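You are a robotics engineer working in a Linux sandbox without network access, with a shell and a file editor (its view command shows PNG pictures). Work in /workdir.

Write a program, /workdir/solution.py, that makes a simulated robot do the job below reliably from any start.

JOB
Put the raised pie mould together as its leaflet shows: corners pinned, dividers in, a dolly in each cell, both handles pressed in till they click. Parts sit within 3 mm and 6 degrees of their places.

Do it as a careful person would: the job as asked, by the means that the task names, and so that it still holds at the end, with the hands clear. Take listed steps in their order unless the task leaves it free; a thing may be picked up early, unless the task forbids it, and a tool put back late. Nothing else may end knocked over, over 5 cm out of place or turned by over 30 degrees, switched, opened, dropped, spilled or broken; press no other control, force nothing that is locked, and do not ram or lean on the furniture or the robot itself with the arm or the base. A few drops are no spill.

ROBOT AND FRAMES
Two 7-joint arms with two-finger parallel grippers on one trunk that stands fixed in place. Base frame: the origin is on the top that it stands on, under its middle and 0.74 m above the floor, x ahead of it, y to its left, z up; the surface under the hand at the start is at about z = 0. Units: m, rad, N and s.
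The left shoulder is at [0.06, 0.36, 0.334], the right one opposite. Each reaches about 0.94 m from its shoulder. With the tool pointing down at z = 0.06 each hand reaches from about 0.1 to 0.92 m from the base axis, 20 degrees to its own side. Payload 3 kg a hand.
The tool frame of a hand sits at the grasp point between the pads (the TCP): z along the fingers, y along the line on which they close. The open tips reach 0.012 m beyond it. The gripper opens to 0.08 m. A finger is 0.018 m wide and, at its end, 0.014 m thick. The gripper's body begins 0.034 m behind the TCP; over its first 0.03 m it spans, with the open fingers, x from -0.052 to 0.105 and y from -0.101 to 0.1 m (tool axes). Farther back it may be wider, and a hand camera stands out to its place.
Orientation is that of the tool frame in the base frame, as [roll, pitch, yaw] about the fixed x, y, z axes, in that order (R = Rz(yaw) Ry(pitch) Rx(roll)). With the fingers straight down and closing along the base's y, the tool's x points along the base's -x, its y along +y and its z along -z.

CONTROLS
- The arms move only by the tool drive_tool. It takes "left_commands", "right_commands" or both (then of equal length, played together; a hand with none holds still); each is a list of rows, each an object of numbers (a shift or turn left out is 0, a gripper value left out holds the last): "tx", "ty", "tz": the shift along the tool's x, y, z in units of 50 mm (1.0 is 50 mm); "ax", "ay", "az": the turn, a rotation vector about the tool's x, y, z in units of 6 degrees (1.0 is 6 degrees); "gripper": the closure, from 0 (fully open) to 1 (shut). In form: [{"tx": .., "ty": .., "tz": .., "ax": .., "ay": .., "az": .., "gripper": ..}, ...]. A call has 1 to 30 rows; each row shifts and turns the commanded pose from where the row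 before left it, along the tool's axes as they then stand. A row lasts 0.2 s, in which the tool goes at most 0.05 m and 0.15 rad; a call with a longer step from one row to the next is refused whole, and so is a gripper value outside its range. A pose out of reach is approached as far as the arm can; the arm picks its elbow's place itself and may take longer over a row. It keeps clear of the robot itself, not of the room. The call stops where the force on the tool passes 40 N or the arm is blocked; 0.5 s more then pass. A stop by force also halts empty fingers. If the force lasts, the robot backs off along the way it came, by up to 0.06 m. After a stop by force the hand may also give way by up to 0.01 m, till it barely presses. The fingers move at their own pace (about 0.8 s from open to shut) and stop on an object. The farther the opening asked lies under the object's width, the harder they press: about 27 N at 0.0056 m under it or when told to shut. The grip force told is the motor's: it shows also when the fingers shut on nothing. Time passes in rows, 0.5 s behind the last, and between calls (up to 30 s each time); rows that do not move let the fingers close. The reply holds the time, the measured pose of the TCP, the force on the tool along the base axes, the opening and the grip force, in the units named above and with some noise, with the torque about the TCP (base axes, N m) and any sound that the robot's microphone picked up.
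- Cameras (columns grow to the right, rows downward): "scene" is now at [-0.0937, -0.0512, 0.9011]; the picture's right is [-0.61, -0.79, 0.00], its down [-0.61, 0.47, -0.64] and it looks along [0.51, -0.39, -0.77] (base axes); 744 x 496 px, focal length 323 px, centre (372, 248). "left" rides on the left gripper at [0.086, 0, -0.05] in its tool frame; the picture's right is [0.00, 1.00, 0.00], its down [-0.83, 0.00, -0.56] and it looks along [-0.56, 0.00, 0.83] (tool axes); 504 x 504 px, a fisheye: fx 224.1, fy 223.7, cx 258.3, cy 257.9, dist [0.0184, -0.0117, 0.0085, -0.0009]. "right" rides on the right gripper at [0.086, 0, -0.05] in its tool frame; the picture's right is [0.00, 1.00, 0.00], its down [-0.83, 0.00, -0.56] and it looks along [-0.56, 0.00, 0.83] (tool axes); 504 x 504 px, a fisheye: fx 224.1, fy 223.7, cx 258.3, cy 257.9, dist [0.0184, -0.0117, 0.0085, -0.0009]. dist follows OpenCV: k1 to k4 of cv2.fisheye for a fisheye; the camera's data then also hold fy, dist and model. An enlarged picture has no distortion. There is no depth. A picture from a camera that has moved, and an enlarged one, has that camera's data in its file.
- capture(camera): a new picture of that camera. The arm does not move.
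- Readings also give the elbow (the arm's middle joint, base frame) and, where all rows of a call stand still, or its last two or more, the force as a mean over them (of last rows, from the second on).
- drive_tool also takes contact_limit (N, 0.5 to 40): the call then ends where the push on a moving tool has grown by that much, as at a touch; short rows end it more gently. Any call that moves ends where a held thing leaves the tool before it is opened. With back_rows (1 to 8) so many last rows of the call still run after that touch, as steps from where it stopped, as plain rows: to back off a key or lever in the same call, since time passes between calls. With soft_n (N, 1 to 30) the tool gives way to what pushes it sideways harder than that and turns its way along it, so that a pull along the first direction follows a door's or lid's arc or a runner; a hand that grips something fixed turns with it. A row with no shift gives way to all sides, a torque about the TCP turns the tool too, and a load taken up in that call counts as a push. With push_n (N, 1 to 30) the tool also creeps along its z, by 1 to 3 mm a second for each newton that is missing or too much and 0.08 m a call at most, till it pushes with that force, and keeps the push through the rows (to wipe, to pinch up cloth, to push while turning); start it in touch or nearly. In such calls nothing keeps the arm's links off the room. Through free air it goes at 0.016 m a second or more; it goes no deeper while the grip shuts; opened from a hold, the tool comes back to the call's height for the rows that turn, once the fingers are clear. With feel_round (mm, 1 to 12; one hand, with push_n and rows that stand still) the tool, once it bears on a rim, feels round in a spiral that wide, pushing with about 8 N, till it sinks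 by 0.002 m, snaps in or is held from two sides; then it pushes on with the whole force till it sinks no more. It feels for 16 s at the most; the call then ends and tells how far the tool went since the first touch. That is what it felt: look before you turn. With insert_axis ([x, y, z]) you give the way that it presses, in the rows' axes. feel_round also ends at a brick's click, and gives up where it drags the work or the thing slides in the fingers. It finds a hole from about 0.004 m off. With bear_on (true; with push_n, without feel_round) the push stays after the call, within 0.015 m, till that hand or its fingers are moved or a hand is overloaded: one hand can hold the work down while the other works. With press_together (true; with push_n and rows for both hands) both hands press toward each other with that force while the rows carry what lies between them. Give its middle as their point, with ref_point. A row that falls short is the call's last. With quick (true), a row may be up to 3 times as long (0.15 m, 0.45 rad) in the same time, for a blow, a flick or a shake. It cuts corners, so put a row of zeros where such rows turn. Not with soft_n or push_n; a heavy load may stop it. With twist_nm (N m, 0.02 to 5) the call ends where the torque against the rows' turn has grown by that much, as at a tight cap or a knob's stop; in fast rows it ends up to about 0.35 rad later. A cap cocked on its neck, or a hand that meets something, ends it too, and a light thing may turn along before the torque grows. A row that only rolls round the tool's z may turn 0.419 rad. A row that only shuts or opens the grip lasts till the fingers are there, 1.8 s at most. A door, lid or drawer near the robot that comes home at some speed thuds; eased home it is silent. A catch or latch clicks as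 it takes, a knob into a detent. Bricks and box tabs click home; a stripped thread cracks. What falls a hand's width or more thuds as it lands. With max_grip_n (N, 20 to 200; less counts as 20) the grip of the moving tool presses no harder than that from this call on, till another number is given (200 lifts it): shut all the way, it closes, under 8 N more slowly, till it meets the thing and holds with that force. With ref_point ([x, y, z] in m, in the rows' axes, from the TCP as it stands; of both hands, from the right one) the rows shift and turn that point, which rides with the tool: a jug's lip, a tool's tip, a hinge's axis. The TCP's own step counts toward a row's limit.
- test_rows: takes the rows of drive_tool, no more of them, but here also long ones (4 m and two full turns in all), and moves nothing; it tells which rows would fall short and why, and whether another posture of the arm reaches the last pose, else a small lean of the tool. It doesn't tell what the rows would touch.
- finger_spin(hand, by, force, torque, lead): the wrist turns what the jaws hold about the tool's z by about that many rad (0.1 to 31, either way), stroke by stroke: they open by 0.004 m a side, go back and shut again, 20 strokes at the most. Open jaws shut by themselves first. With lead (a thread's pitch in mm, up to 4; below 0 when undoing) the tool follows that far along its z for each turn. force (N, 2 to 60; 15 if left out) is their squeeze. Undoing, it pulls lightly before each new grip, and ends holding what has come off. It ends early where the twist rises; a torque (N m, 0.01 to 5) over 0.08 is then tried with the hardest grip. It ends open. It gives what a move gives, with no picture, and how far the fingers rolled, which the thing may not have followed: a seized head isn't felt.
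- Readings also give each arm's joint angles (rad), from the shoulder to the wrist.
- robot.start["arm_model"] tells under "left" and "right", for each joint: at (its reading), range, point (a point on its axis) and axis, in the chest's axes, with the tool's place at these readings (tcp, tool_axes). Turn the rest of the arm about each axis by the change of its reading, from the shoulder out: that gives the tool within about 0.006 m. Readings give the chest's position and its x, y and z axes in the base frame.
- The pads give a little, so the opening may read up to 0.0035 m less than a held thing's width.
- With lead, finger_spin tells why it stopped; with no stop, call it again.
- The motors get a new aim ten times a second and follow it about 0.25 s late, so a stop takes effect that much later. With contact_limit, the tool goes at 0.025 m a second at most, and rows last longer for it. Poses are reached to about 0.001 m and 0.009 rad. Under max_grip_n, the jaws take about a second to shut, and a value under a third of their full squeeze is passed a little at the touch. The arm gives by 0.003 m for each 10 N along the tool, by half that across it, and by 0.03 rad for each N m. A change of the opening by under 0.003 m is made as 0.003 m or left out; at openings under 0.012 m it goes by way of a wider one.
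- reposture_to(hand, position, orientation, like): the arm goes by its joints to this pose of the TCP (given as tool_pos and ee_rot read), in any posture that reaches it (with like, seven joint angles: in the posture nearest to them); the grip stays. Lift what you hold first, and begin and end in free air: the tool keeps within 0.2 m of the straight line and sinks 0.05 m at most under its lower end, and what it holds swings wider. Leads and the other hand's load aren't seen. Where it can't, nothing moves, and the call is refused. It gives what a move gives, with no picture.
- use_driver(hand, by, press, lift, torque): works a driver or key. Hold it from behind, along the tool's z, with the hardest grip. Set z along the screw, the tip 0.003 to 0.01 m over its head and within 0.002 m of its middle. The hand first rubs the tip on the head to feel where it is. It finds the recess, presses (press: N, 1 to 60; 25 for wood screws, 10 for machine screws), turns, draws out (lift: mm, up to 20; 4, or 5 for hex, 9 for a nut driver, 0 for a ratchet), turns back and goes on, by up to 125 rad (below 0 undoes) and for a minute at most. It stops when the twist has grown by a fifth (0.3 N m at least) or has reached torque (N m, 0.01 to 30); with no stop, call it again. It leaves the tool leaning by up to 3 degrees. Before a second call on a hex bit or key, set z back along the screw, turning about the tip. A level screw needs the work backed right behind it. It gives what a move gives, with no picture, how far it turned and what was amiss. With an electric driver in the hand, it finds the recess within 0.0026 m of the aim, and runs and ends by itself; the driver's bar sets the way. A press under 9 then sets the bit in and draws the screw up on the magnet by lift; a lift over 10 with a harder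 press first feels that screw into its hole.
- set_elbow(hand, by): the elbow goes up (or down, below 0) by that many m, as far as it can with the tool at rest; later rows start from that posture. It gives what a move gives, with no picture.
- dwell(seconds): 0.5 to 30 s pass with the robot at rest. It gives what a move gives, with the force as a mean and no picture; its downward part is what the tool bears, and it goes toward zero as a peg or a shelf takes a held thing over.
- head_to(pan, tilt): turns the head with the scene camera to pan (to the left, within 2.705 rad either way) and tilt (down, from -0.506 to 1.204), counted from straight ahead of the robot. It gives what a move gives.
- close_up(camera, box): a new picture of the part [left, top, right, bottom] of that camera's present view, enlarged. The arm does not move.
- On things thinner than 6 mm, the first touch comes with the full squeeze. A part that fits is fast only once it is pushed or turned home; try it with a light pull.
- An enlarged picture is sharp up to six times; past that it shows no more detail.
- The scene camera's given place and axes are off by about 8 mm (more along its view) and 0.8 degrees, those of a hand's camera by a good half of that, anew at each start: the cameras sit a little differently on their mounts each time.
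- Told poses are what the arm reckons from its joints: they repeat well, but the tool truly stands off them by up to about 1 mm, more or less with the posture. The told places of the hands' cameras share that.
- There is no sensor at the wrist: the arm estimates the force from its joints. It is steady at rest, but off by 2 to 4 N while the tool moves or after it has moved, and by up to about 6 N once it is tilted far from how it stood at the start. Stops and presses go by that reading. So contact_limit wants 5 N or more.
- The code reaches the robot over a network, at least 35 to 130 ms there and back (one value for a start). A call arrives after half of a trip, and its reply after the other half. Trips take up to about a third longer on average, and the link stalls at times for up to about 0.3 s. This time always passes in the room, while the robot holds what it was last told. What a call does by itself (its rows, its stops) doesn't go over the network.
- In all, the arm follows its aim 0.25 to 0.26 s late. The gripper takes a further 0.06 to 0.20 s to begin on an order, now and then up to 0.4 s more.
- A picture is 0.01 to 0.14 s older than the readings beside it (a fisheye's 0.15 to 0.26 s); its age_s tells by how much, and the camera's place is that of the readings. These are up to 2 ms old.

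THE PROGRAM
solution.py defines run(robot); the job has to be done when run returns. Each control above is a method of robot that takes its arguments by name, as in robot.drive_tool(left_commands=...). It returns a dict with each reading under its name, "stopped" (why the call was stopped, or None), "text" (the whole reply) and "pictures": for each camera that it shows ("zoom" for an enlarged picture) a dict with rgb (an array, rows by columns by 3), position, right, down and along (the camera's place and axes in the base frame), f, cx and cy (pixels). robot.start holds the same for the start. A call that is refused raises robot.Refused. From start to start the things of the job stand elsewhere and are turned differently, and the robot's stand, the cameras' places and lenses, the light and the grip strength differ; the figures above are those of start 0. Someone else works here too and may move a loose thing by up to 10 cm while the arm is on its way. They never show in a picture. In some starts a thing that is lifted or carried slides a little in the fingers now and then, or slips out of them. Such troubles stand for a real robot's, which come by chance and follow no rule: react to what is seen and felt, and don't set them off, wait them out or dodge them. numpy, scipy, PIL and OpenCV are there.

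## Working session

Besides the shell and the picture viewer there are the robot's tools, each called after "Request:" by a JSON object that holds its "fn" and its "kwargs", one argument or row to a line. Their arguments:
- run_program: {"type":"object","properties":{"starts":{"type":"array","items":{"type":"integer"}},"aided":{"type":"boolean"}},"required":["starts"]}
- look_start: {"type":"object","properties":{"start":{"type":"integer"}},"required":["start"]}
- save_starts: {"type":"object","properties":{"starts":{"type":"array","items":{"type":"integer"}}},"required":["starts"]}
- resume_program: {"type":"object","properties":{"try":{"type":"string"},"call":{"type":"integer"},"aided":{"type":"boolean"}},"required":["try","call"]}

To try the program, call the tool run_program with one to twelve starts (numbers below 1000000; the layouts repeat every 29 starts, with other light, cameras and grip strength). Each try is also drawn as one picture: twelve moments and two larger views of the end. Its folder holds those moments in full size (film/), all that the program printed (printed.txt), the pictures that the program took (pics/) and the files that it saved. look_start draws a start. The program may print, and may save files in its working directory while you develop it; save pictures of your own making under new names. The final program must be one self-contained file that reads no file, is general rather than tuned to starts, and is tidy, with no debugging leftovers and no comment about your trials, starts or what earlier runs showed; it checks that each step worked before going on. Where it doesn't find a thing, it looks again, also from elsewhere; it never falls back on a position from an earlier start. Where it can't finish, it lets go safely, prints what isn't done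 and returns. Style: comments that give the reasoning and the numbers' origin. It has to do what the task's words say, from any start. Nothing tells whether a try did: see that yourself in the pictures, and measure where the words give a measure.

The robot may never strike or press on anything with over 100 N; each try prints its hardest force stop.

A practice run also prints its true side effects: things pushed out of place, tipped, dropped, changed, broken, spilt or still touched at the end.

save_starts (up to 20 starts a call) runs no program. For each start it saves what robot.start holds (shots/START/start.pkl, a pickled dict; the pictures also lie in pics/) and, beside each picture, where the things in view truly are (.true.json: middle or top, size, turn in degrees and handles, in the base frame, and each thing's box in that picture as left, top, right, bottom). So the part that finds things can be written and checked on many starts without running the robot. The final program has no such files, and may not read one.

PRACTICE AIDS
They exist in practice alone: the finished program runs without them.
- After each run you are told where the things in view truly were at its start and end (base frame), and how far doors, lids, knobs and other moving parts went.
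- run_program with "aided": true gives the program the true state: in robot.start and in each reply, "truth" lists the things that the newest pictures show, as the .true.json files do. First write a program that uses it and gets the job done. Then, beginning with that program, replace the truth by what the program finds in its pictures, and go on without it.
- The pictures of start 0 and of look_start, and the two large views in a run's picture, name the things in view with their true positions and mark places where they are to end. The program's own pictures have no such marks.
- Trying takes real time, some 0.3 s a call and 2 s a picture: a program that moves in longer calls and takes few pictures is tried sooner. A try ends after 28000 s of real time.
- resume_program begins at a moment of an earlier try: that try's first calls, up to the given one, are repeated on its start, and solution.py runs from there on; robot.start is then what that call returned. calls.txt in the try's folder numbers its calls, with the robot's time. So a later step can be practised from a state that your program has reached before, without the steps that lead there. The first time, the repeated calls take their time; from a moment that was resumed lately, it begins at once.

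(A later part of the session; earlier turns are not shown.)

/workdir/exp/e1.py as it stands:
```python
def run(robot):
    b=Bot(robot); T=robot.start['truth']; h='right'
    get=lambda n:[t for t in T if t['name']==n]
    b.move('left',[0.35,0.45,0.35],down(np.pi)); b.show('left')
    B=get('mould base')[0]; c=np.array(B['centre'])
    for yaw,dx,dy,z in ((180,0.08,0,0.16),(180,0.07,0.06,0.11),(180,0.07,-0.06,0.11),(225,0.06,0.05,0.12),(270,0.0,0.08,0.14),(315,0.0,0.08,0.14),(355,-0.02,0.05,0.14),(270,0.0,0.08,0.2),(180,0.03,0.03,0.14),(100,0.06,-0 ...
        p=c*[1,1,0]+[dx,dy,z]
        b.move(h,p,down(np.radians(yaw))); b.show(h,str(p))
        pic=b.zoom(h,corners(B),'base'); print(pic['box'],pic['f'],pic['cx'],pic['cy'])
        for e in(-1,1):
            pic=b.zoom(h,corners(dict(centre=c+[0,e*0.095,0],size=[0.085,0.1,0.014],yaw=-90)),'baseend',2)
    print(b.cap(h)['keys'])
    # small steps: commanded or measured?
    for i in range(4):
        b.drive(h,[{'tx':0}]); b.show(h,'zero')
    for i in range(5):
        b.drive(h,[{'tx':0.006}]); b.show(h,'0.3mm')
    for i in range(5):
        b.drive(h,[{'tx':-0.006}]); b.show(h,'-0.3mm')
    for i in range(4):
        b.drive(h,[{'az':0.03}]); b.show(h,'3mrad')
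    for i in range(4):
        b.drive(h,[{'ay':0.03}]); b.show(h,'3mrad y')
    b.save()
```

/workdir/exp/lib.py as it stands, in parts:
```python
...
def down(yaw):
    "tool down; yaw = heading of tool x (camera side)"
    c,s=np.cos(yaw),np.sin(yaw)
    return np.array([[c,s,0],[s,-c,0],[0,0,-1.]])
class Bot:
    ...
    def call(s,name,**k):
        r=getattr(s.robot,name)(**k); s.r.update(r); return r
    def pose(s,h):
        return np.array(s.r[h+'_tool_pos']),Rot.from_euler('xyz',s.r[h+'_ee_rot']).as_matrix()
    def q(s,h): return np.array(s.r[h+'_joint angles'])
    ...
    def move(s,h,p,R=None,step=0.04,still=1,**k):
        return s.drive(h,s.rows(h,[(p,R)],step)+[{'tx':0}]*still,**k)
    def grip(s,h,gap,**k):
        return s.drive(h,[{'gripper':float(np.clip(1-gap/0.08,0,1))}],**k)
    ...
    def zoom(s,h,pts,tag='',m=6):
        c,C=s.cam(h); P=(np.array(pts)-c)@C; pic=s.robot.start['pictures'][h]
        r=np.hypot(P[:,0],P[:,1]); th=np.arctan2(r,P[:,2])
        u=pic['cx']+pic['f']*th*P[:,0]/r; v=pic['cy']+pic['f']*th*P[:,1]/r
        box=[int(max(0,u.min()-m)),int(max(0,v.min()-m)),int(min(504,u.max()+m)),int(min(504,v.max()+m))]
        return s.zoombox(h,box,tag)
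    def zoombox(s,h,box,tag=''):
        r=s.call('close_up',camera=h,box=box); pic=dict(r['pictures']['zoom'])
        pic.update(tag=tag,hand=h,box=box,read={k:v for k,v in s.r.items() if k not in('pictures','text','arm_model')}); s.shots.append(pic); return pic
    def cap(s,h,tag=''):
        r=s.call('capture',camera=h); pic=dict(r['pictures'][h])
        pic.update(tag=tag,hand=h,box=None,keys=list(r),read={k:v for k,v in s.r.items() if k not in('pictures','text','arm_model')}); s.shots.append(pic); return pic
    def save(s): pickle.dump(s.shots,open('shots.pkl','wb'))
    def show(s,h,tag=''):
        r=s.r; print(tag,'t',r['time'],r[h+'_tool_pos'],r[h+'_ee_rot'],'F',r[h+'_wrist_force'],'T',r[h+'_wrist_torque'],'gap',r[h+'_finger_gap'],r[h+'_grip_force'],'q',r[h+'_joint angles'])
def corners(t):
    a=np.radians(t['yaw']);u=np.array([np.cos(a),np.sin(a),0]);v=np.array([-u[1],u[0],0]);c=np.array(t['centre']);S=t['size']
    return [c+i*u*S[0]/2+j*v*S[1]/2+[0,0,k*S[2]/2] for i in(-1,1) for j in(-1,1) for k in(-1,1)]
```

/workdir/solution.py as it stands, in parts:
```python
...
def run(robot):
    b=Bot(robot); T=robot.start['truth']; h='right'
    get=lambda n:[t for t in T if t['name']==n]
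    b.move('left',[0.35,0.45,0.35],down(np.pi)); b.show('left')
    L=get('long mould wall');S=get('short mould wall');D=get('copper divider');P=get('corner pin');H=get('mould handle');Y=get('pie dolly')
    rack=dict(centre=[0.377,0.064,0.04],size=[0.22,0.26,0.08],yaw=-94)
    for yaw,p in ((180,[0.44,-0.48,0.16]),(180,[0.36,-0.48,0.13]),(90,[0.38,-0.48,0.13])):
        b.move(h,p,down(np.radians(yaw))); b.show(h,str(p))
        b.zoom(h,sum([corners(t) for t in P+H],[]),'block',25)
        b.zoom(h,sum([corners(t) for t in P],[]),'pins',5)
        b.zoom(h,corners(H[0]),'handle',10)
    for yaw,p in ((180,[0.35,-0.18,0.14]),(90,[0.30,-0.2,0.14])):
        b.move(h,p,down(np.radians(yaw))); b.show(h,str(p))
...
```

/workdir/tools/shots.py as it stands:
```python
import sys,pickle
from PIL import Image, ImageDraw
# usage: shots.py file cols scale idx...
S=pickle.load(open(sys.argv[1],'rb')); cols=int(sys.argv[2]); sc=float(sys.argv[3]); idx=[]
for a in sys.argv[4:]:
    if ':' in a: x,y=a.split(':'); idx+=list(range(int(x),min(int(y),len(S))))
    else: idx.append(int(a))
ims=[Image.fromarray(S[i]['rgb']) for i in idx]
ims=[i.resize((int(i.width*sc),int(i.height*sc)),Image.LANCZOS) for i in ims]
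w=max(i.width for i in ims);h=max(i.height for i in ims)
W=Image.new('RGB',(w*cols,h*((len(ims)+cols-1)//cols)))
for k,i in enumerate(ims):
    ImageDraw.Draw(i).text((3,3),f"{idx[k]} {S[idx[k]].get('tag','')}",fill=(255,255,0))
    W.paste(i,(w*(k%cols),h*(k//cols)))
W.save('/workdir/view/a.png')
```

View /workdir/view/a.png

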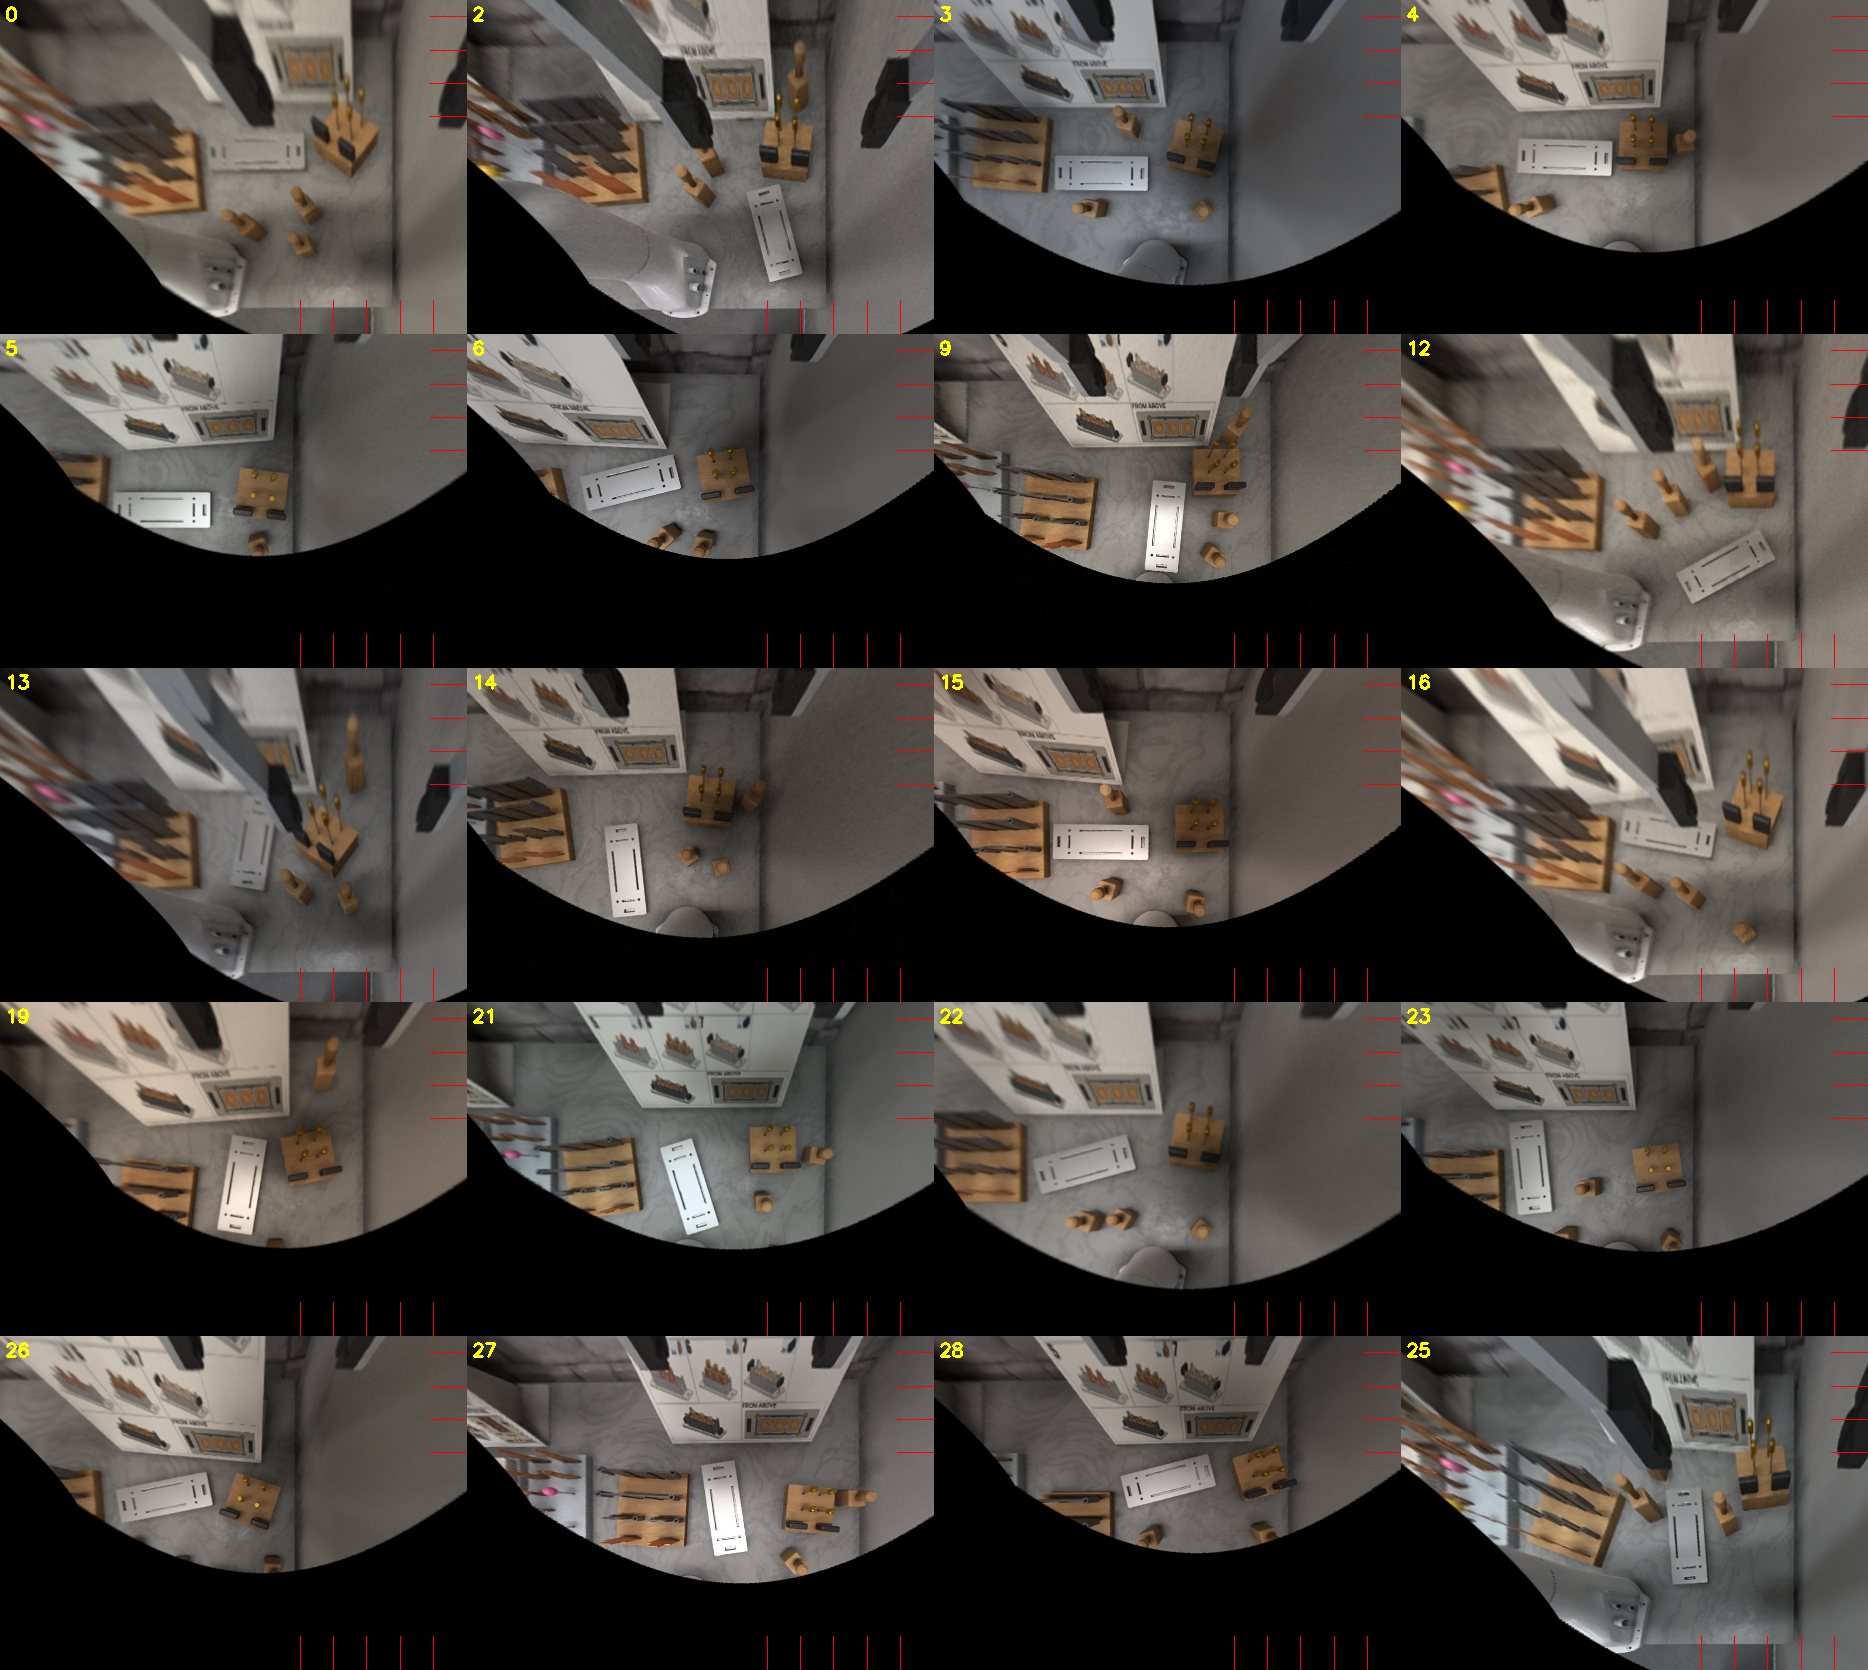

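```bash
cd /workdir; cat > exp/kin.py <<'E'
DH=[(0,0.333,0),(0,0,-np.pi/2),(0,0.316,np.pi/2),(0.0825,0,np.pi/2),(-0.0825,0.384,-np.pi/2),(0,0,np.pi/2),(0.088,0,np.pi/2)]
def fk(h,q):
    s=1 if h=='right' else -1
    th=[s*q[0],q[1],s*q[2],-q[3],s*q[4],np.pi-q[5],s*q[6]+np.pi]
    T=np.eye(4);T[:3,3]=[0.06,-0.36*s,0.001];out=[]
    for (a,d,al),t in zip(DH,th):
        ca,sa,c,sn=np.cos(al),np.sin(al),np.cos(t),np.sin(t)
        T=T@np.array([[c,-sn,0,a],[sn*ca,c*ca,-sa,-d*sa],[sn*sa,c*sa,ca,d*ca],[0,0,0,1]]);out.append(T)
    E=np.eye(4);E[2,3]=0.207;out.append(T@E)
    return out
E
python3 - <<'E'
exec(open('/workdir/exp/lib.py').read());exec(open('/workdir/exp/kin.py').read())
S=pickle.load(open('/workdir/runs/005_start5/shots.pkl','rb'))
for s in S[::5]:
    r=s['read']
    for h in('left','right'):
        T=fk(h,r[h+'_joint angles']);R=Rot.from_euler('xyz',r[h+'_ee_rot']).as_matrix()
        print(h,(T[-1][:3,3]-r[h+'_tool_pos'])@R,Rot.from_matrix(R.T@T[-1][:3,:3]).as_rotvec(),T[3][:3,3]-r[h+'_elbow'])
    h=s['hand'];R=Rot.from_euler('xyz',r[h+'_ee_rot']).as_matrix();print('   cam',(s['position']-r[h+'_tool_pos'])@R,s['along']@R,s['right']@R)
for i in range(0,29,4):
    d=pickle.load(open(f'/workdir/shots/{i}/start.pkl','rb'))
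    for h in ('left','right'):
        s=d['pictures'][h];R=Rot.from_euler('xyz',d[h+'_ee_rot']).as_matrix();print(i,s['f'],s['fy'],s['cx'],s['cy'],s['dist'],(s['position']-d[h+'_tool_pos'])@R,s['along']@R,d['pictures']['scene']['f'])
E
cat > exp/e3.py <<'E'
def run(robot):
    b=Bot(robot); T=robot.start['truth']; h='right'
    get=lambda n:[t for t in b.r['truth'] if t['name']==n]
    def rep(h,p,R,like=None):
        k={} if like is None else dict(like=[float(x) for x in like])
        try:
            t=b.r['time']; r=b.call('reposture_to',hand=h,position=[float(x) for x in p],orientation=[float(x) for x in Rot.from_matrix(R).as_euler('xyz')],**k); b.show(h,'rep %s %.1f'%(r['stopped'],r['time']-t)); print('    ',[ (k,v) for k,v in r.items() if not k.startswith(('left_','right_','chest','head','truth','text','pict'))])
        except robot.Refused as e: print('REFUSED',e)
    rep('left',[0.35,0.45,0.35],down(np.pi))
    rep(h,[0.41,-0.205,0.16],down(np.pi),[0.4,-0.17,0,2.775,0,0.5,0.4])
    rep(h,[0.41,-0.205,0.16],down(np.pi),[-0.6,-0.4,1,2.775,0.5,0.5,0])
    rep(h,[0.41,-0.205,0.16],down(0),[0.4,-0.17,0,2.775,0,0.5,-2.7])
    rep(h,[0.42,-0.205,0.16],down(0),[0.4,-0.17,0,2.775,0,0.5,-2.7])
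    rep(h,[0.41,-0.205,0.16],down(np.pi),[0.4,-0.17,0,2.775,0,0.5,0.4])
    b.grip(h,0); b.move(h,[0.41,-0.205,0.016],down(np.pi)); b.show(h)
    b.move(h,[0.37,-0.205,0.016],down(np.pi),contact_limit=12); b.show(h); b.cap(h); print(get('mould base'))
    b.move(h,[0.40,-0.205,0.02],down(np.pi));b.move(h,[0.40,-0.205,0.05],down(np.pi))
    b.move(h,[0.32,-0.205,0.05],down(np.pi));b.move(h,[0.32,-0.205,0.02],down(np.pi),contact_limit=8); b.show(h)
    p,R=b.pose(h); b.move(h,p+[0.08,0,0],down(np.pi+0.6),step=0.006);b.show(h);b.cap(h); print(get('mould base'))
    b.move(h,[0.41,-0.205,0.16],down(np.pi));b.cap(h); print(get('mould base'))
    H=get('mould handle');P=get('corner pin');Y=get('pie dolly')
    T=robot.start['truth'];get=lambda n:[t for t in T if t['name']==n]
    H=get('mould handle');P=get('corner pin');Y=get('pie dolly')
    for t,z,gap in ((H[0],0.052,0.04),(P[0],0.081,0.03)):
        yaw=t['yaw']%180+180
        if 'handle' in t['name']: yaw=t['yaw']%180+90
        c=np.array(t['centre'])*[1,1,0]; R=down(np.radians(yaw)); like=[-0.3,-0.4,0,2.9,0,0.6,-1.7]
        rep(h,c+[0,0,0.2],R,like); b.grip(h,gap); b.move(h,c+[0,0,z+.03],R); b.move(h,c+[0,0,z],R,contact_limit=8); b.show(h,'at')
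        b.zoombox(h,[180,220,340,400],'pre')
        b.grip(h,0); b.show(h,'shut'); b.move(h,c+[0,0,z+.04],R,step=0.01); b.move(h,c+[0,0,0.2],R); b.show(h,'up')
        rep(h,[0.36,-0.1,0.22],down(np.pi),[0.7,-0.2,0,2.6,0,0.7,0.7])
        b.cap(h,'held'); b.zoombox(h,[180,220,340,400],'held')
        b.move('left',[0.36,0.07,0.19],down(np.pi/2)@Rot.from_rotvec([0,-0.7,0]).as_matrix()); b.show('left')
        b.zoom('left',corners(dict(centre=[0.36,-0.1,0.22-z+t['centre'][2]],size=[max(t['size'][:2]),0.02,t['size'][2]],yaw=0)),'side',8)
        b.cap('left','gripper')
        b.move('left',[0.36,0.15,0.19],down(np.pi/2)@Rot.from_rotvec([0,-0.7,0]).as_matrix());
        b.zoombox('left',[150,150,370,400],'grip')
        b.move(h,[0.36,-0.1,0.22],down(np.pi*1.5))
        b.zoombox('left',[150,150,370,400],'grip')
        b.zoom('left',corners(dict(centre=[0.36,-0.1,0.22-z+t['centre'][2]],size=[max(t['size'][:2]),0.02,t['size'][2]],yaw=0)),'side',8)
        b.move('left',[0.35,0.45,0.35],down(np.pi*.75))
        rep(h,c+[0,0,0.2],R,like); b.move(h,c+[0,0,z+.035],R); b.move(h,c+[0,0,z-0.002],R,contact_limit=8); b.show(h,'back'); b.grip(h,gap); b.move(h,c+[0,0,0.2],R)
    b.save()
E
cat exp/lib.py exp/e3.py > solution.py
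```

```text
left [-0.0003 -0.0002 -0.0004] [ 0.0022 -0.0011 -0.0002] [ 0.0002  0.0004 -0.0001]
right [ 0.0001 -0.0006  0.0001] [-0.0012  0.0002  0.0033] [ 0.0001 -0.      0.0002]
   cam [ 0.0864  0.0009 -0.0496] [-0.5603 -0.0014  0.8283] [-0.0013  1.      0.0008]
left [-0.0004 -0.0002 -0.0004] [ 0.0022 -0.0031 -0.0002] [ 0.0002  0.0004 -0.0001]
right [-0.0003 -0.0006 -0.0001] [-0.0005 -0.0006  0.0014] [ 0.0002 -0.0005  0.0002]
   cam [ 0.0861  0.0007 -0.0494] [-0.5602 -0.0016  0.8283] [-0.0016  1.      0.0008]
left [-0.0002  0.0004  0.0002] [ 0.0018  0.0009 -0.0022] [ 0.0006 -0.0001  0.0003]
right [ 0.0004 -0.     -0.0001] [0.0006 0.0008 0.001 ] [ 0.      0.0003 -0.0003]
   cam [ 0.0869  0.0006 -0.0492] [-0.5639 -0.0025  0.8259] [-0.0004  1.      0.0029]
left [-0.0004  0.0001 -0.0006] [ 0.0006 -0.0014 -0.001 ] [ 0.0001 -0.0001 -0.0001]
right [ 0.0003 -0.0003  0.0001] [ 0.0008 -0.     -0.0015] [-0.0001  0.0003 -0.0001]
   cam [ 0.0863  0.0004 -0.0495] [-0.5605 -0.0016  0.8282] [0.0001 1.     0.0021]
left [-0.0003  0.0001 -0.0001] [ 0.0002  0.0005 -0.001 ] [ 0.0006 -0.0002  0.0003]
right [ 0.0005 -0.0004  0.    ] [0.001  0.0002 0.0014] [-0.0002  0.0001 -0.0006]
   cam [ 0.0864  0.0009 -0.0496] [-0.5616 -0.0003  0.8274] [-0.0025  1.     -0.0013]
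left [-0.0004  0.     -0.0001] [ 0.0002  0.0005 -0.001 ] [ 0.0006 -0.0002  0.0003]
right [ 0.0003 -0.0003 -0.0004] [0.0009 0.0014 0.0013] [-0.0005  0.0006 -0.0001]
   cam [ 0.0862  0.0007 -0.0497] [-0.5637 -0.0007  0.826 ] [-0.0032  1.     -0.0014]
left [ 0.0001 -0.0003 -0.0002] [-0.0007 -0.0011 -0.0006] [0.0002 0.0003 0.0002]
right [-0.0002 -0.     -0.0001] [0.0004 0.0001 0.0002] [ 0.0002 -0.0004  0.0003]
   cam [ 0.0848 -0.001  -0.0501] [-0.5646 -0.0004  0.8254] [0.0011 1.     0.0012]
left [0.0006 0.0006 0.0004] [-0.0001  0.0009 -0.0013] [0.0003 0.0002 0.0002]
right [-0.0002 -0.0006 -0.0001] [-0.0011 -0.0014 -0.0002] [-0.0003 -0.0003 -0.0004]
   cam [ 0.0863  0.0005 -0.0496] [-0.5616  0.0019  0.8275] [-0.0003  1.     -0.0025]
left [ 0.     -0.0001 -0.    ] [-0.0005  0.0002 -0.0006] [ 0.     -0.0005 -0.0002]
right [-0.0001  0.     -0.0003] [-0.0023  0.0001  0.0014] [-0.0005 -0.0001  0.0003]
   cam [ 0.0864  0.0004 -0.0492] [-0.5609 -0.0008  0.8279] [0.0002 1.     0.0011]
left [ 0.0002 -0.0001 -0.0003] [ 0.0015 -0.0013 -0.0003] [-0.0006 -0.0003 -0.0002]
right [ 0.      0.0005 -0.0007] [-0.0006 -0.0014  0.0003] [-0.0001 -0.0002  0.0002]
   cam [ 0.0865  0.0008 -0.0495] [-0.5613 -0.0016  0.8276] [-0.0009  1.      0.0013]
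0 224.1 223.7 258.3 257.9 [ 0.0184 -0.0117  0.0085 -0.0009] [ 0.0848 -0.0008 -0.0504] [-0.5616  0.0016  0.8274] 323.4
0 224.1 223.7 258.3 257.9 [ 0.0184 -0.0117  0.0085 -0.0009] [ 0.0865  0.0008 -0.0494] [-0.5621  0.0009  0.827 ] 323.4
4 224.1 223.7 258.3 257.9 [ 0.0184 -0.0117  0.0085 -0.0009] [ 0.0851 -0.0005 -0.0504] [-0.5617 -0.001   0.8274] 348.9
4 224.1 223.7 258.3 257.9 [ 0.0184 -0.0117  0.0085 -0.0009] [ 0.0863  0.0009 -0.0496] [-0.5618 -0.001   0.8273] 348.9
8 224.1 223.7 258.3 257.9 [ 0.0184 -0.0117  0.0085 -0.0009] [ 0.0852 -0.001  -0.0502] [-0.5614  0.0005  0.8275] 369.0
8 224.1 223.7 258.3 257.9 [ 0.0184 -0.0117  0.0085 -0.0009] [ 0.0865  0.0008 -0.0496] [-0.5608  0.0002  0.828 ] 369.0
12 224.1 223.7 258.3 257.9 [ 0.0184 -0.0117  0.0085 -0.0009] [ 0.085  -0.0007 -0.0501] [-0.5619 -0.0014  0.8273] 365.7
12 224.1 223.7 258.3 257.9 [ 0.0184 -0.0117  0.0085 -0.0009] [ 0.0868  0.0009 -0.0496] [-0.5625 -0.0014  0.8269] 365.7
16 224.1 223.7 258.3 257.9 [ 0.0184 -0.0117  0.0085 -0.0009] [ 0.085  -0.0007 -0.0501] [-0.5622  0.0001  0.827 ] 372.3
16 224.1 223.7 258.3 257.9 [ 0.0184 -0.0117  0.0085 -0.0009] [ 0.0865  0.0006 -0.0498] [-0.5621  0.0006  0.8271] 372.3
20 224.1 223.7 258.3 257.9 [ 0.0184 -0.0117  0.0085 -0.0009] [ 0.0852 -0.0009 -0.0501] [-0.5615  0.0003  0.8275] 359.3
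20 224.1 223.7 258.3 257.9 [ 0.0184 -0.0117  0.0085 -0.0009] [ 0.0864  0.0009 -0.0494] [-0.5619  0.0004  0.8272] 359.3
24 224.1 223.7 258.3 257.9 [ 0.0184 -0.0117  0.0085 -0.0009] [ 0.0852 -0.0005 -0.0503] [-0.562  -0.0013  0.8271] 349.1
24 224.1 223.7 258.3 257.9 [ 0.0184 -0.0117  0.0085 -0.0009] [ 0.0865  0.0006 -0.0494] [-0.5624 -0.0012  0.8268] 349.1
28 224.1 223.7 258.3 257.9 [ 0.0184 -0.0117  0.0085 -0.0009] [ 0.085  -0.001  -0.0501] [-0.5634 -0.0002  0.8262] 352.1
28 224.1 223.7 258.3 257.9 [ 0.0184 -0.0117  0.0085 -0.0009] [ 0.0847  0.0007 -0.047 ] [-0.5624 -0.0003  0.8269] 352.1
```

Request:
{"fn": "run_program", "kwargs": {
  "starts": [5],
  "aided": true
}}

```text
start 5: the program ran to its end; ended at 98 s after 68 calls; force stops 1, the hardest at 55 N; side effects: none; picture: runs/006_start5/film.png
truly, at the start (base frame, m): mould base middle [0.33, -0.205, 0.007], turned -90.0 degrees; long mould wall middle [0.409, 0.062, 0.044], turned -94.0 degrees; short mould wall middle [0.353, 0.123, 0.044], turned -94.0 degrees; copper divider middle [0.293, 0.127, 0.048], turned -94.0 degrees; long mould wall middle [0.468, 0.057, 0.044], turned -94.0 degrees; short mould wall middle [0.344, 0.011, 0.044], turned -94.0 degrees; copper divider middle [0.285, 0.016, 0.048], turned -94.0 degrees; corner pin middle [0.374, -0.464, 0.048], turned -97.0 degrees; corner pin middle [0.368, -0.507, 0.048], turned -97.0 degrees; corner pin middle [0.42, -0.469, 0.048], turned -97.0 degrees; corner pin middle [0.414, -0.512, 0.048], turned -97.0 degrees; pie dolly middle [0.199, -0.164, 0.045], turned 170.0 degrees; pie dolly middle [0.203, -0.236, 0.045], turned -117.0 degrees; pie dolly middle [0.239, -0.477, 0.045], turned 109.0 degrees; mould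 handle middle [0.332, -0.44, 0.043], turned -7.0 degrees; mould handle middle [0.322, -0.521, 0.043], turned -7.0 degrees
truly, at the end (base frame, m): mould base middle [0.314, -0.207, 0.007], turned -90.0 degrees; long mould wall middle [0.409, 0.062, 0.044], turned -94.0 degrees; short mould wall middle [0.353, 0.123, 0.044], turned -94.0 degrees; copper divider middle [0.293, 0.127, 0.048], turned -94.0 degrees; long mould wall middle [0.468, 0.057, 0.044], turned -94.0 degrees; short mould wall middle [0.344, 0.011, 0.044], turned -94.0 degrees; copper divider middle [0.285, 0.016, 0.048], turned -94.0 degrees; corner pin middle [0.372, -0.464, 0.047], turned -97.0 degrees; corner pin middle [0.368, -0.507, 0.048], turned -97.0 degrees; corner pin middle [0.42, -0.469, 0.048], turned -97.0 degrees; corner pin middle [0.414, -0.512, 0.048], turned -97.0 degrees; pie dolly middle [0.199, -0.164, 0.045], turned 170.0 degrees; pie dolly middle [0.203, -0.236, 0.045], turned -117.0 degrees; pie dolly middle [0.239, -0.477, 0.045], turned 109.0 degrees; mould handle middle [0.332, -0.44, 0.043], turned -7.0 degrees; mould handle middle [0.322, -0.521, 0.043], turned -7.0 degrees
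.408, -0.663, -0.948, 3.03, -0.867, 0.737, -1.164]
     [('stopped', 'stopped (right hand): the arm was blocked (forearm on something outside); the commanded pose is now the measured one'), ('time', 63.5), ('the right forearm leant on something, up to 39 N', ''), ('hardest press of base, trunk or arm so far', '64 N'), ('stops so far', '6, the hardest at 55 N'), ('stopped (right hand)', 'the arm was blocked (forearm on something outside); the commanded pose is now the measured one')]
STOP stopped in row 1 (right hand): the arm was blocked; the commanded pose is now the measured one
STOP stopped in row 3 (right hand): the force on the tool changed by as much as was asked; the commanded pose now lies on the row's line, as far along as the tool got
at t 69.0 [0.3629, -0.4583, 0.101] [-3.14, -0.004, -1.693] F [-0.4, -1.0, 2.3] T [0.1, -0.09, 0.14] gap 0.03 0.0 q [0.761, -0.23, -1.272, 2.937, -0.707, 0.347, -1.276]
shut t 70.5 [0.3626, -0.4579, 0.1013] [-3.14, -0.005, -1.693] F [-0.7, -1.1, 0.6] T [0.18, -0.08, 0.1] gap 0.0 23.7 q [0.757, -0.234, -1.269, 2.939, -0.71, 0.351, -1.274]
STOP stopped in row 3 (right hand): the arm was blocked; the commanded pose is now the measured one
up t 73.8 [0.3738, -0.4633, 0.1512] [3.138, 0.007, -1.693] F [-0.6, -0.3, 0.3] T [0.07, 0.12, 0.0] gap 0.0 23.1 q [0.538, -0.452, -1.03, 2.899, -0.696, 0.613, -1.29]
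rep None 3.5 t 77.3 [0.3597, -0.1001, 0.22] [-3.138, 0.002, -3.14] F [1.0, -1.1, 0.0] T [0.15, 0.03, 0.01] gap 0.0 23.0 q [0.688, -0.278, 0.03, 2.697, 0.005, 0.723, 0.709]
     [('stopped', None), ('time', 77.3), ('hardest press of base, trunk or arm so far', '64 N'), ('stops so far', '8, the hardest at 55 N')]
 t 80.7 [0.3594, 0.0698, 0.1899] [-3.138, 0.698, 1.574] F [-0.8, 2.6, 0.5] T [-0.23, 0.05, -0.08] gap 0.0799 0.0 q [0.963, -0.192, -0.253, 2.763, 1.424, 0.471, -2.152]
rep None 2.8 t 91.8 [0.3736, -0.4647, 0.2001] [-3.138, 0.0, -1.693] F [-0.3, -0.7, 0.7] T [-0.1, -0.09, 0.09] gap 0.0 23.3 q [-0.278, -0.449, -0.052, 2.913, -0.035, 0.674, -1.745]
     [('stopped', None), ('time', 91.8), ('hardest press of base, trunk or arm so far', '64 N'), ('stops so far', '8, the hardest at 55 N')]
STOP stopped in row 1 (right hand): the force on the tool changed by as much as was asked; the commanded pose now lies on the row's line, as far along as the tool got
back t 94.8 [0.374, -0.4633, 0.1013] [3.14, 0.002, -1.693] F [-0.3, -1.2, 1.8] T [0.15, -0.04, 0.03] gap 0.0 23.4 q [-0.248, -0.075, -0.077, 2.939, -0.014, 0.279, -1.759]
```

```bash
cd /workdir; grep -v "^     \[('stopped', None" runs/006_start5/printed.txt | head -38 | sed 's/T \[[^]]*\]//; s/; the commanded.*//' | cut -c1-210;  python3 tools/shots.py runs/006_start5/shots.pkl 4 1 3:11
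```

```text
rep None 2.4 t 2.4 [0.3491, 0.45, 0.3499] [3.14, 0.002, 3.141] F [0.7, 0.6, -0.7]  gap 0.0799 0.1 q [-0.052, -0.84, -0.216, 2.735, -0.171, 1.236, -0.141]
rep None 2.0 t 4.4 [0.4096, -0.2053, 0.1592] [-3.14, 0.0, -3.141] F [-1.2, -1.1, 0.0]  gap 0.0799 0.0 q [0.393, -0.155, 0.026, 2.779, 0.005, 0.52, 0.415]
rep None 2.5 t 6.9 [0.41, -0.2053, 0.1597] [3.14, 0.0, -3.14] F [-1.0, 0.4, -0.1]  gap 0.0799 0.0 q [-0.543, -0.279, 1.042, 2.759, 0.457, 0.572, 0.089]
rep None 4.6 t 11.5 [0.4094, -0.205, 0.1596] [-3.14, 0.0, 0.0] F [0.0, -0.7, 0.7]  gap 0.0799 0.0 q [0.38, -0.157, 0.04, 2.779, 0.016, 0.52, -2.737]
rep None 0.9 t 12.4 [0.4197, -0.2053, 0.1598] [-3.139, 0.002, 0.0] F [-0.9, -0.9, 1.2]  gap 0.0799 0.1 q [0.375, -0.133, 0.033, 2.749, 0.012, 0.524, -2.744]
rep None 5.0 t 17.4 [0.4097, -0.2049, 0.1596] [-3.138, -0.002, 3.14] F [0.1, -1.2, 0.2]  gap 0.0799 0.1 q [0.358, -0.157, 0.063, 2.777, 0.014, 0.525, 0.41]
 t 20.5 [0.4101, -0.2049, 0.0164] [3.138, 0.002, 3.142] F [0.2, -0.6, -0.1]  gap 0.0 23.1 q [0.38, 0.358, 0.017, 2.721, -0.073, 0.059, 0.471]
 t 23.0 [0.3718, -0.2041, 0.0165] [3.138, 0.005, -3.141] F [4.1, -0.7, 1.4]  gap 0.0 23.1 q [0.443, 0.325, 0.002, 2.822, -0.065, -0.01, 0.511]
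[{'name': 'mould base', 'centre': [0.313, -0.205, 0.007], 'size': [0.272, 0.1, 0.014], 'yaw': -90.0, 'tilt': 0, 'foot_top_z': [0.0, 0.014]}]
STOP stopped in row 2 (right hand): the force on the tool passed its limit at 55 N (the readings are from after the stop)
 t 28.3 [0.3211, -0.2045, 0.0265] [3.136, 0.007, 3.141] F [0.2, 0.0, 0.2]  gap 0.0 0.0 q [0.532, 0.243, -0.012, 2.962, -0.056, -0.07, 0.576]
 t 31.9 [0.4004, -0.2045, 0.0259] [-3.14, -0.005, -2.537] F [-0.7, -0.2, -0.6]  gap 0.0 0.0 q [0.271, 0.314, 0.084, 2.744, -0.314, 0.094, 0.061]
[{'name': 'mould base', 'centre': [0.314, -0.207, 0.007], 'size': [0.272, 0.1, 0.014], 'yaw': -90.0, 'tilt': 0, 'foot_top_z': [0.0, 0.014]}]
[{'name': 'mould base', 'centre': [0.314, -0.207, 0.007], 'size': [0.272, 0.1, 0.014], 'yaw': -90.0, 'tilt': 0, 'foot_top_z': [0.0, 0.014]}]
rep None 3.4 t 37.3 [0.3319, -0.4399, 0.1997] [3.14, 0.0, -1.695] F [0.4, -0.7, -0.5]  gap 0.0 0.1 q [0.082, -0.691, -0.482, 3.032, -0.428, 0.791, -1.438]
at t 40.9 [0.3327, -0.4398, 0.0775] [3.141, 0.0, -1.695] F [0.4, -1.7, 0.8]  gap 0.04 0.0 q [0.798, -0.119, -1.299, 3.03, -0.677, 0.183, -1.278]
shut t 42.4 [0.3327, -0.4399, 0.0774] [3.141, 0.0, -1.695] F [0.4, -1.7, 0.8]  gap 0.0 23.8 q [0.798, -0.119, -1.299, 3.03, -0.675, 0.183, -1.279]
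STOP stopped in row 4 (right hand): the arm was blocked
up t 44.9 [0.3323, -0.4401, 0.164] [-3.138, -0.002, -1.695] F [0.0, -0.8, -0.4]  gap 0.0 23.6 q [0.398, -0.688, -0.925, 3.025, -0.827, 0.761, -1.182]
rep stopped (right hand): the arm was blocked (forearm on something outside)
     [('stopped', 'stopped (right hand): the arm was blocked (forearm on something outside)
 t 49.8 [0.3597, 0.07, 0.19] [-3.14, 0.703, 1.571] F [-0.6, 0.2, -0.2]  gap 0.0799 0.1 q [1.016, -0.195, -0.305, 2.763, 1.424, 0.464, -2.159]
STOP stopped in row 2 (right hand): the arm was blocked (forearm on something outside)
rep None 1.5 t 57.1 [0.3321, -0.4399, 0.1997] [3.14, 0.005, -1.693] F [0.4, -1.1, 0.4]  gap 0.0 23.3 q [0.093, -0.695, -0.497, 3.032, -0.436, 0.794, -1.435]
back t 59.8 [0.3321, -0.4405, 0.0767] [-3.14, -0.002, -1.693] F [0.0, -0.6, 0.0]  gap 0.0 22.9 q [0.778, -0.105, -1.272, 3.035, -0.653, 0.169, -1.295]
STOP stopped in row 4 (right hand): the arm was blocked (forearm on something outside)
rep stopped (right hand): the arm was blocked (forearm on something outside)
     [('stopped', 'stopped (right hand): the arm was blocked (forearm on something outside)
STOP stopped in row 1 (right hand): the arm was blocked
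STOP stopped in row 3 (right hand): the force on the tool changed by as much as was asked
at t 69.0 [0.3629, -0.4583, 0.101] [-3.14, -0.004, -1.693] F [-0.4, -1.0, 2.3]  gap 0.03 0.0 q [0.761, -0.23, -1.272, 2.937, -0.707, 0.347, -1.276]
shut t 70.5 [0.3626, -0.4579, 0.1013] [-3.14, -0.005, -1.693] F [-0.7, -1.1, 0.6]  gap 0.0 23.7 q [0.757, -0.234, -1.269, 2.939, -0.71, 0.351, -1.274]
STOP stopped in row 3 (right hand): the arm was blocked
up t 73.8 [0.3738, -0.4633, 0.1512] [3.138, 0.007, -1.693] F [-0.6, -0.3, 0.3]  gap 0.0 23.1 q [0.538, -0.452, -1.03, 2.899, -0.696, 0.613, -1.29]
rep None 3.5 t 77.3 [0.3597, -0.1001, 0.22] [-3.138, 0.002, -3.14] F [1.0, -1.1, 0.0]  gap 0.0 23.0 q [0.688, -0.278, 0.03, 2.697, 0.005, 0.723, 0.709]
 t 80.7 [0.3594, 0.0698, 0.1899] [-3.138, 0.698, 1.574] F [-0.8, 2.6, 0.5]  gap 0.0799 0.0 q [0.963, -0.192, -0.253, 2.763, 1.424, 0.471, -2.152]
rep None 2.8 t 91.8 [0.3736, -0.4647, 0.2001] [-3.138, 0.0, -1.693] F [-0.3, -0.7, 0.7]  gap 0.0 23.3 q [-0.278, -0.449, -0.052, 2.913, -0.035, 0.674, -1.745]
STOP stopped in row 1 (right hand): the force on the tool changed by as much as was asked
```

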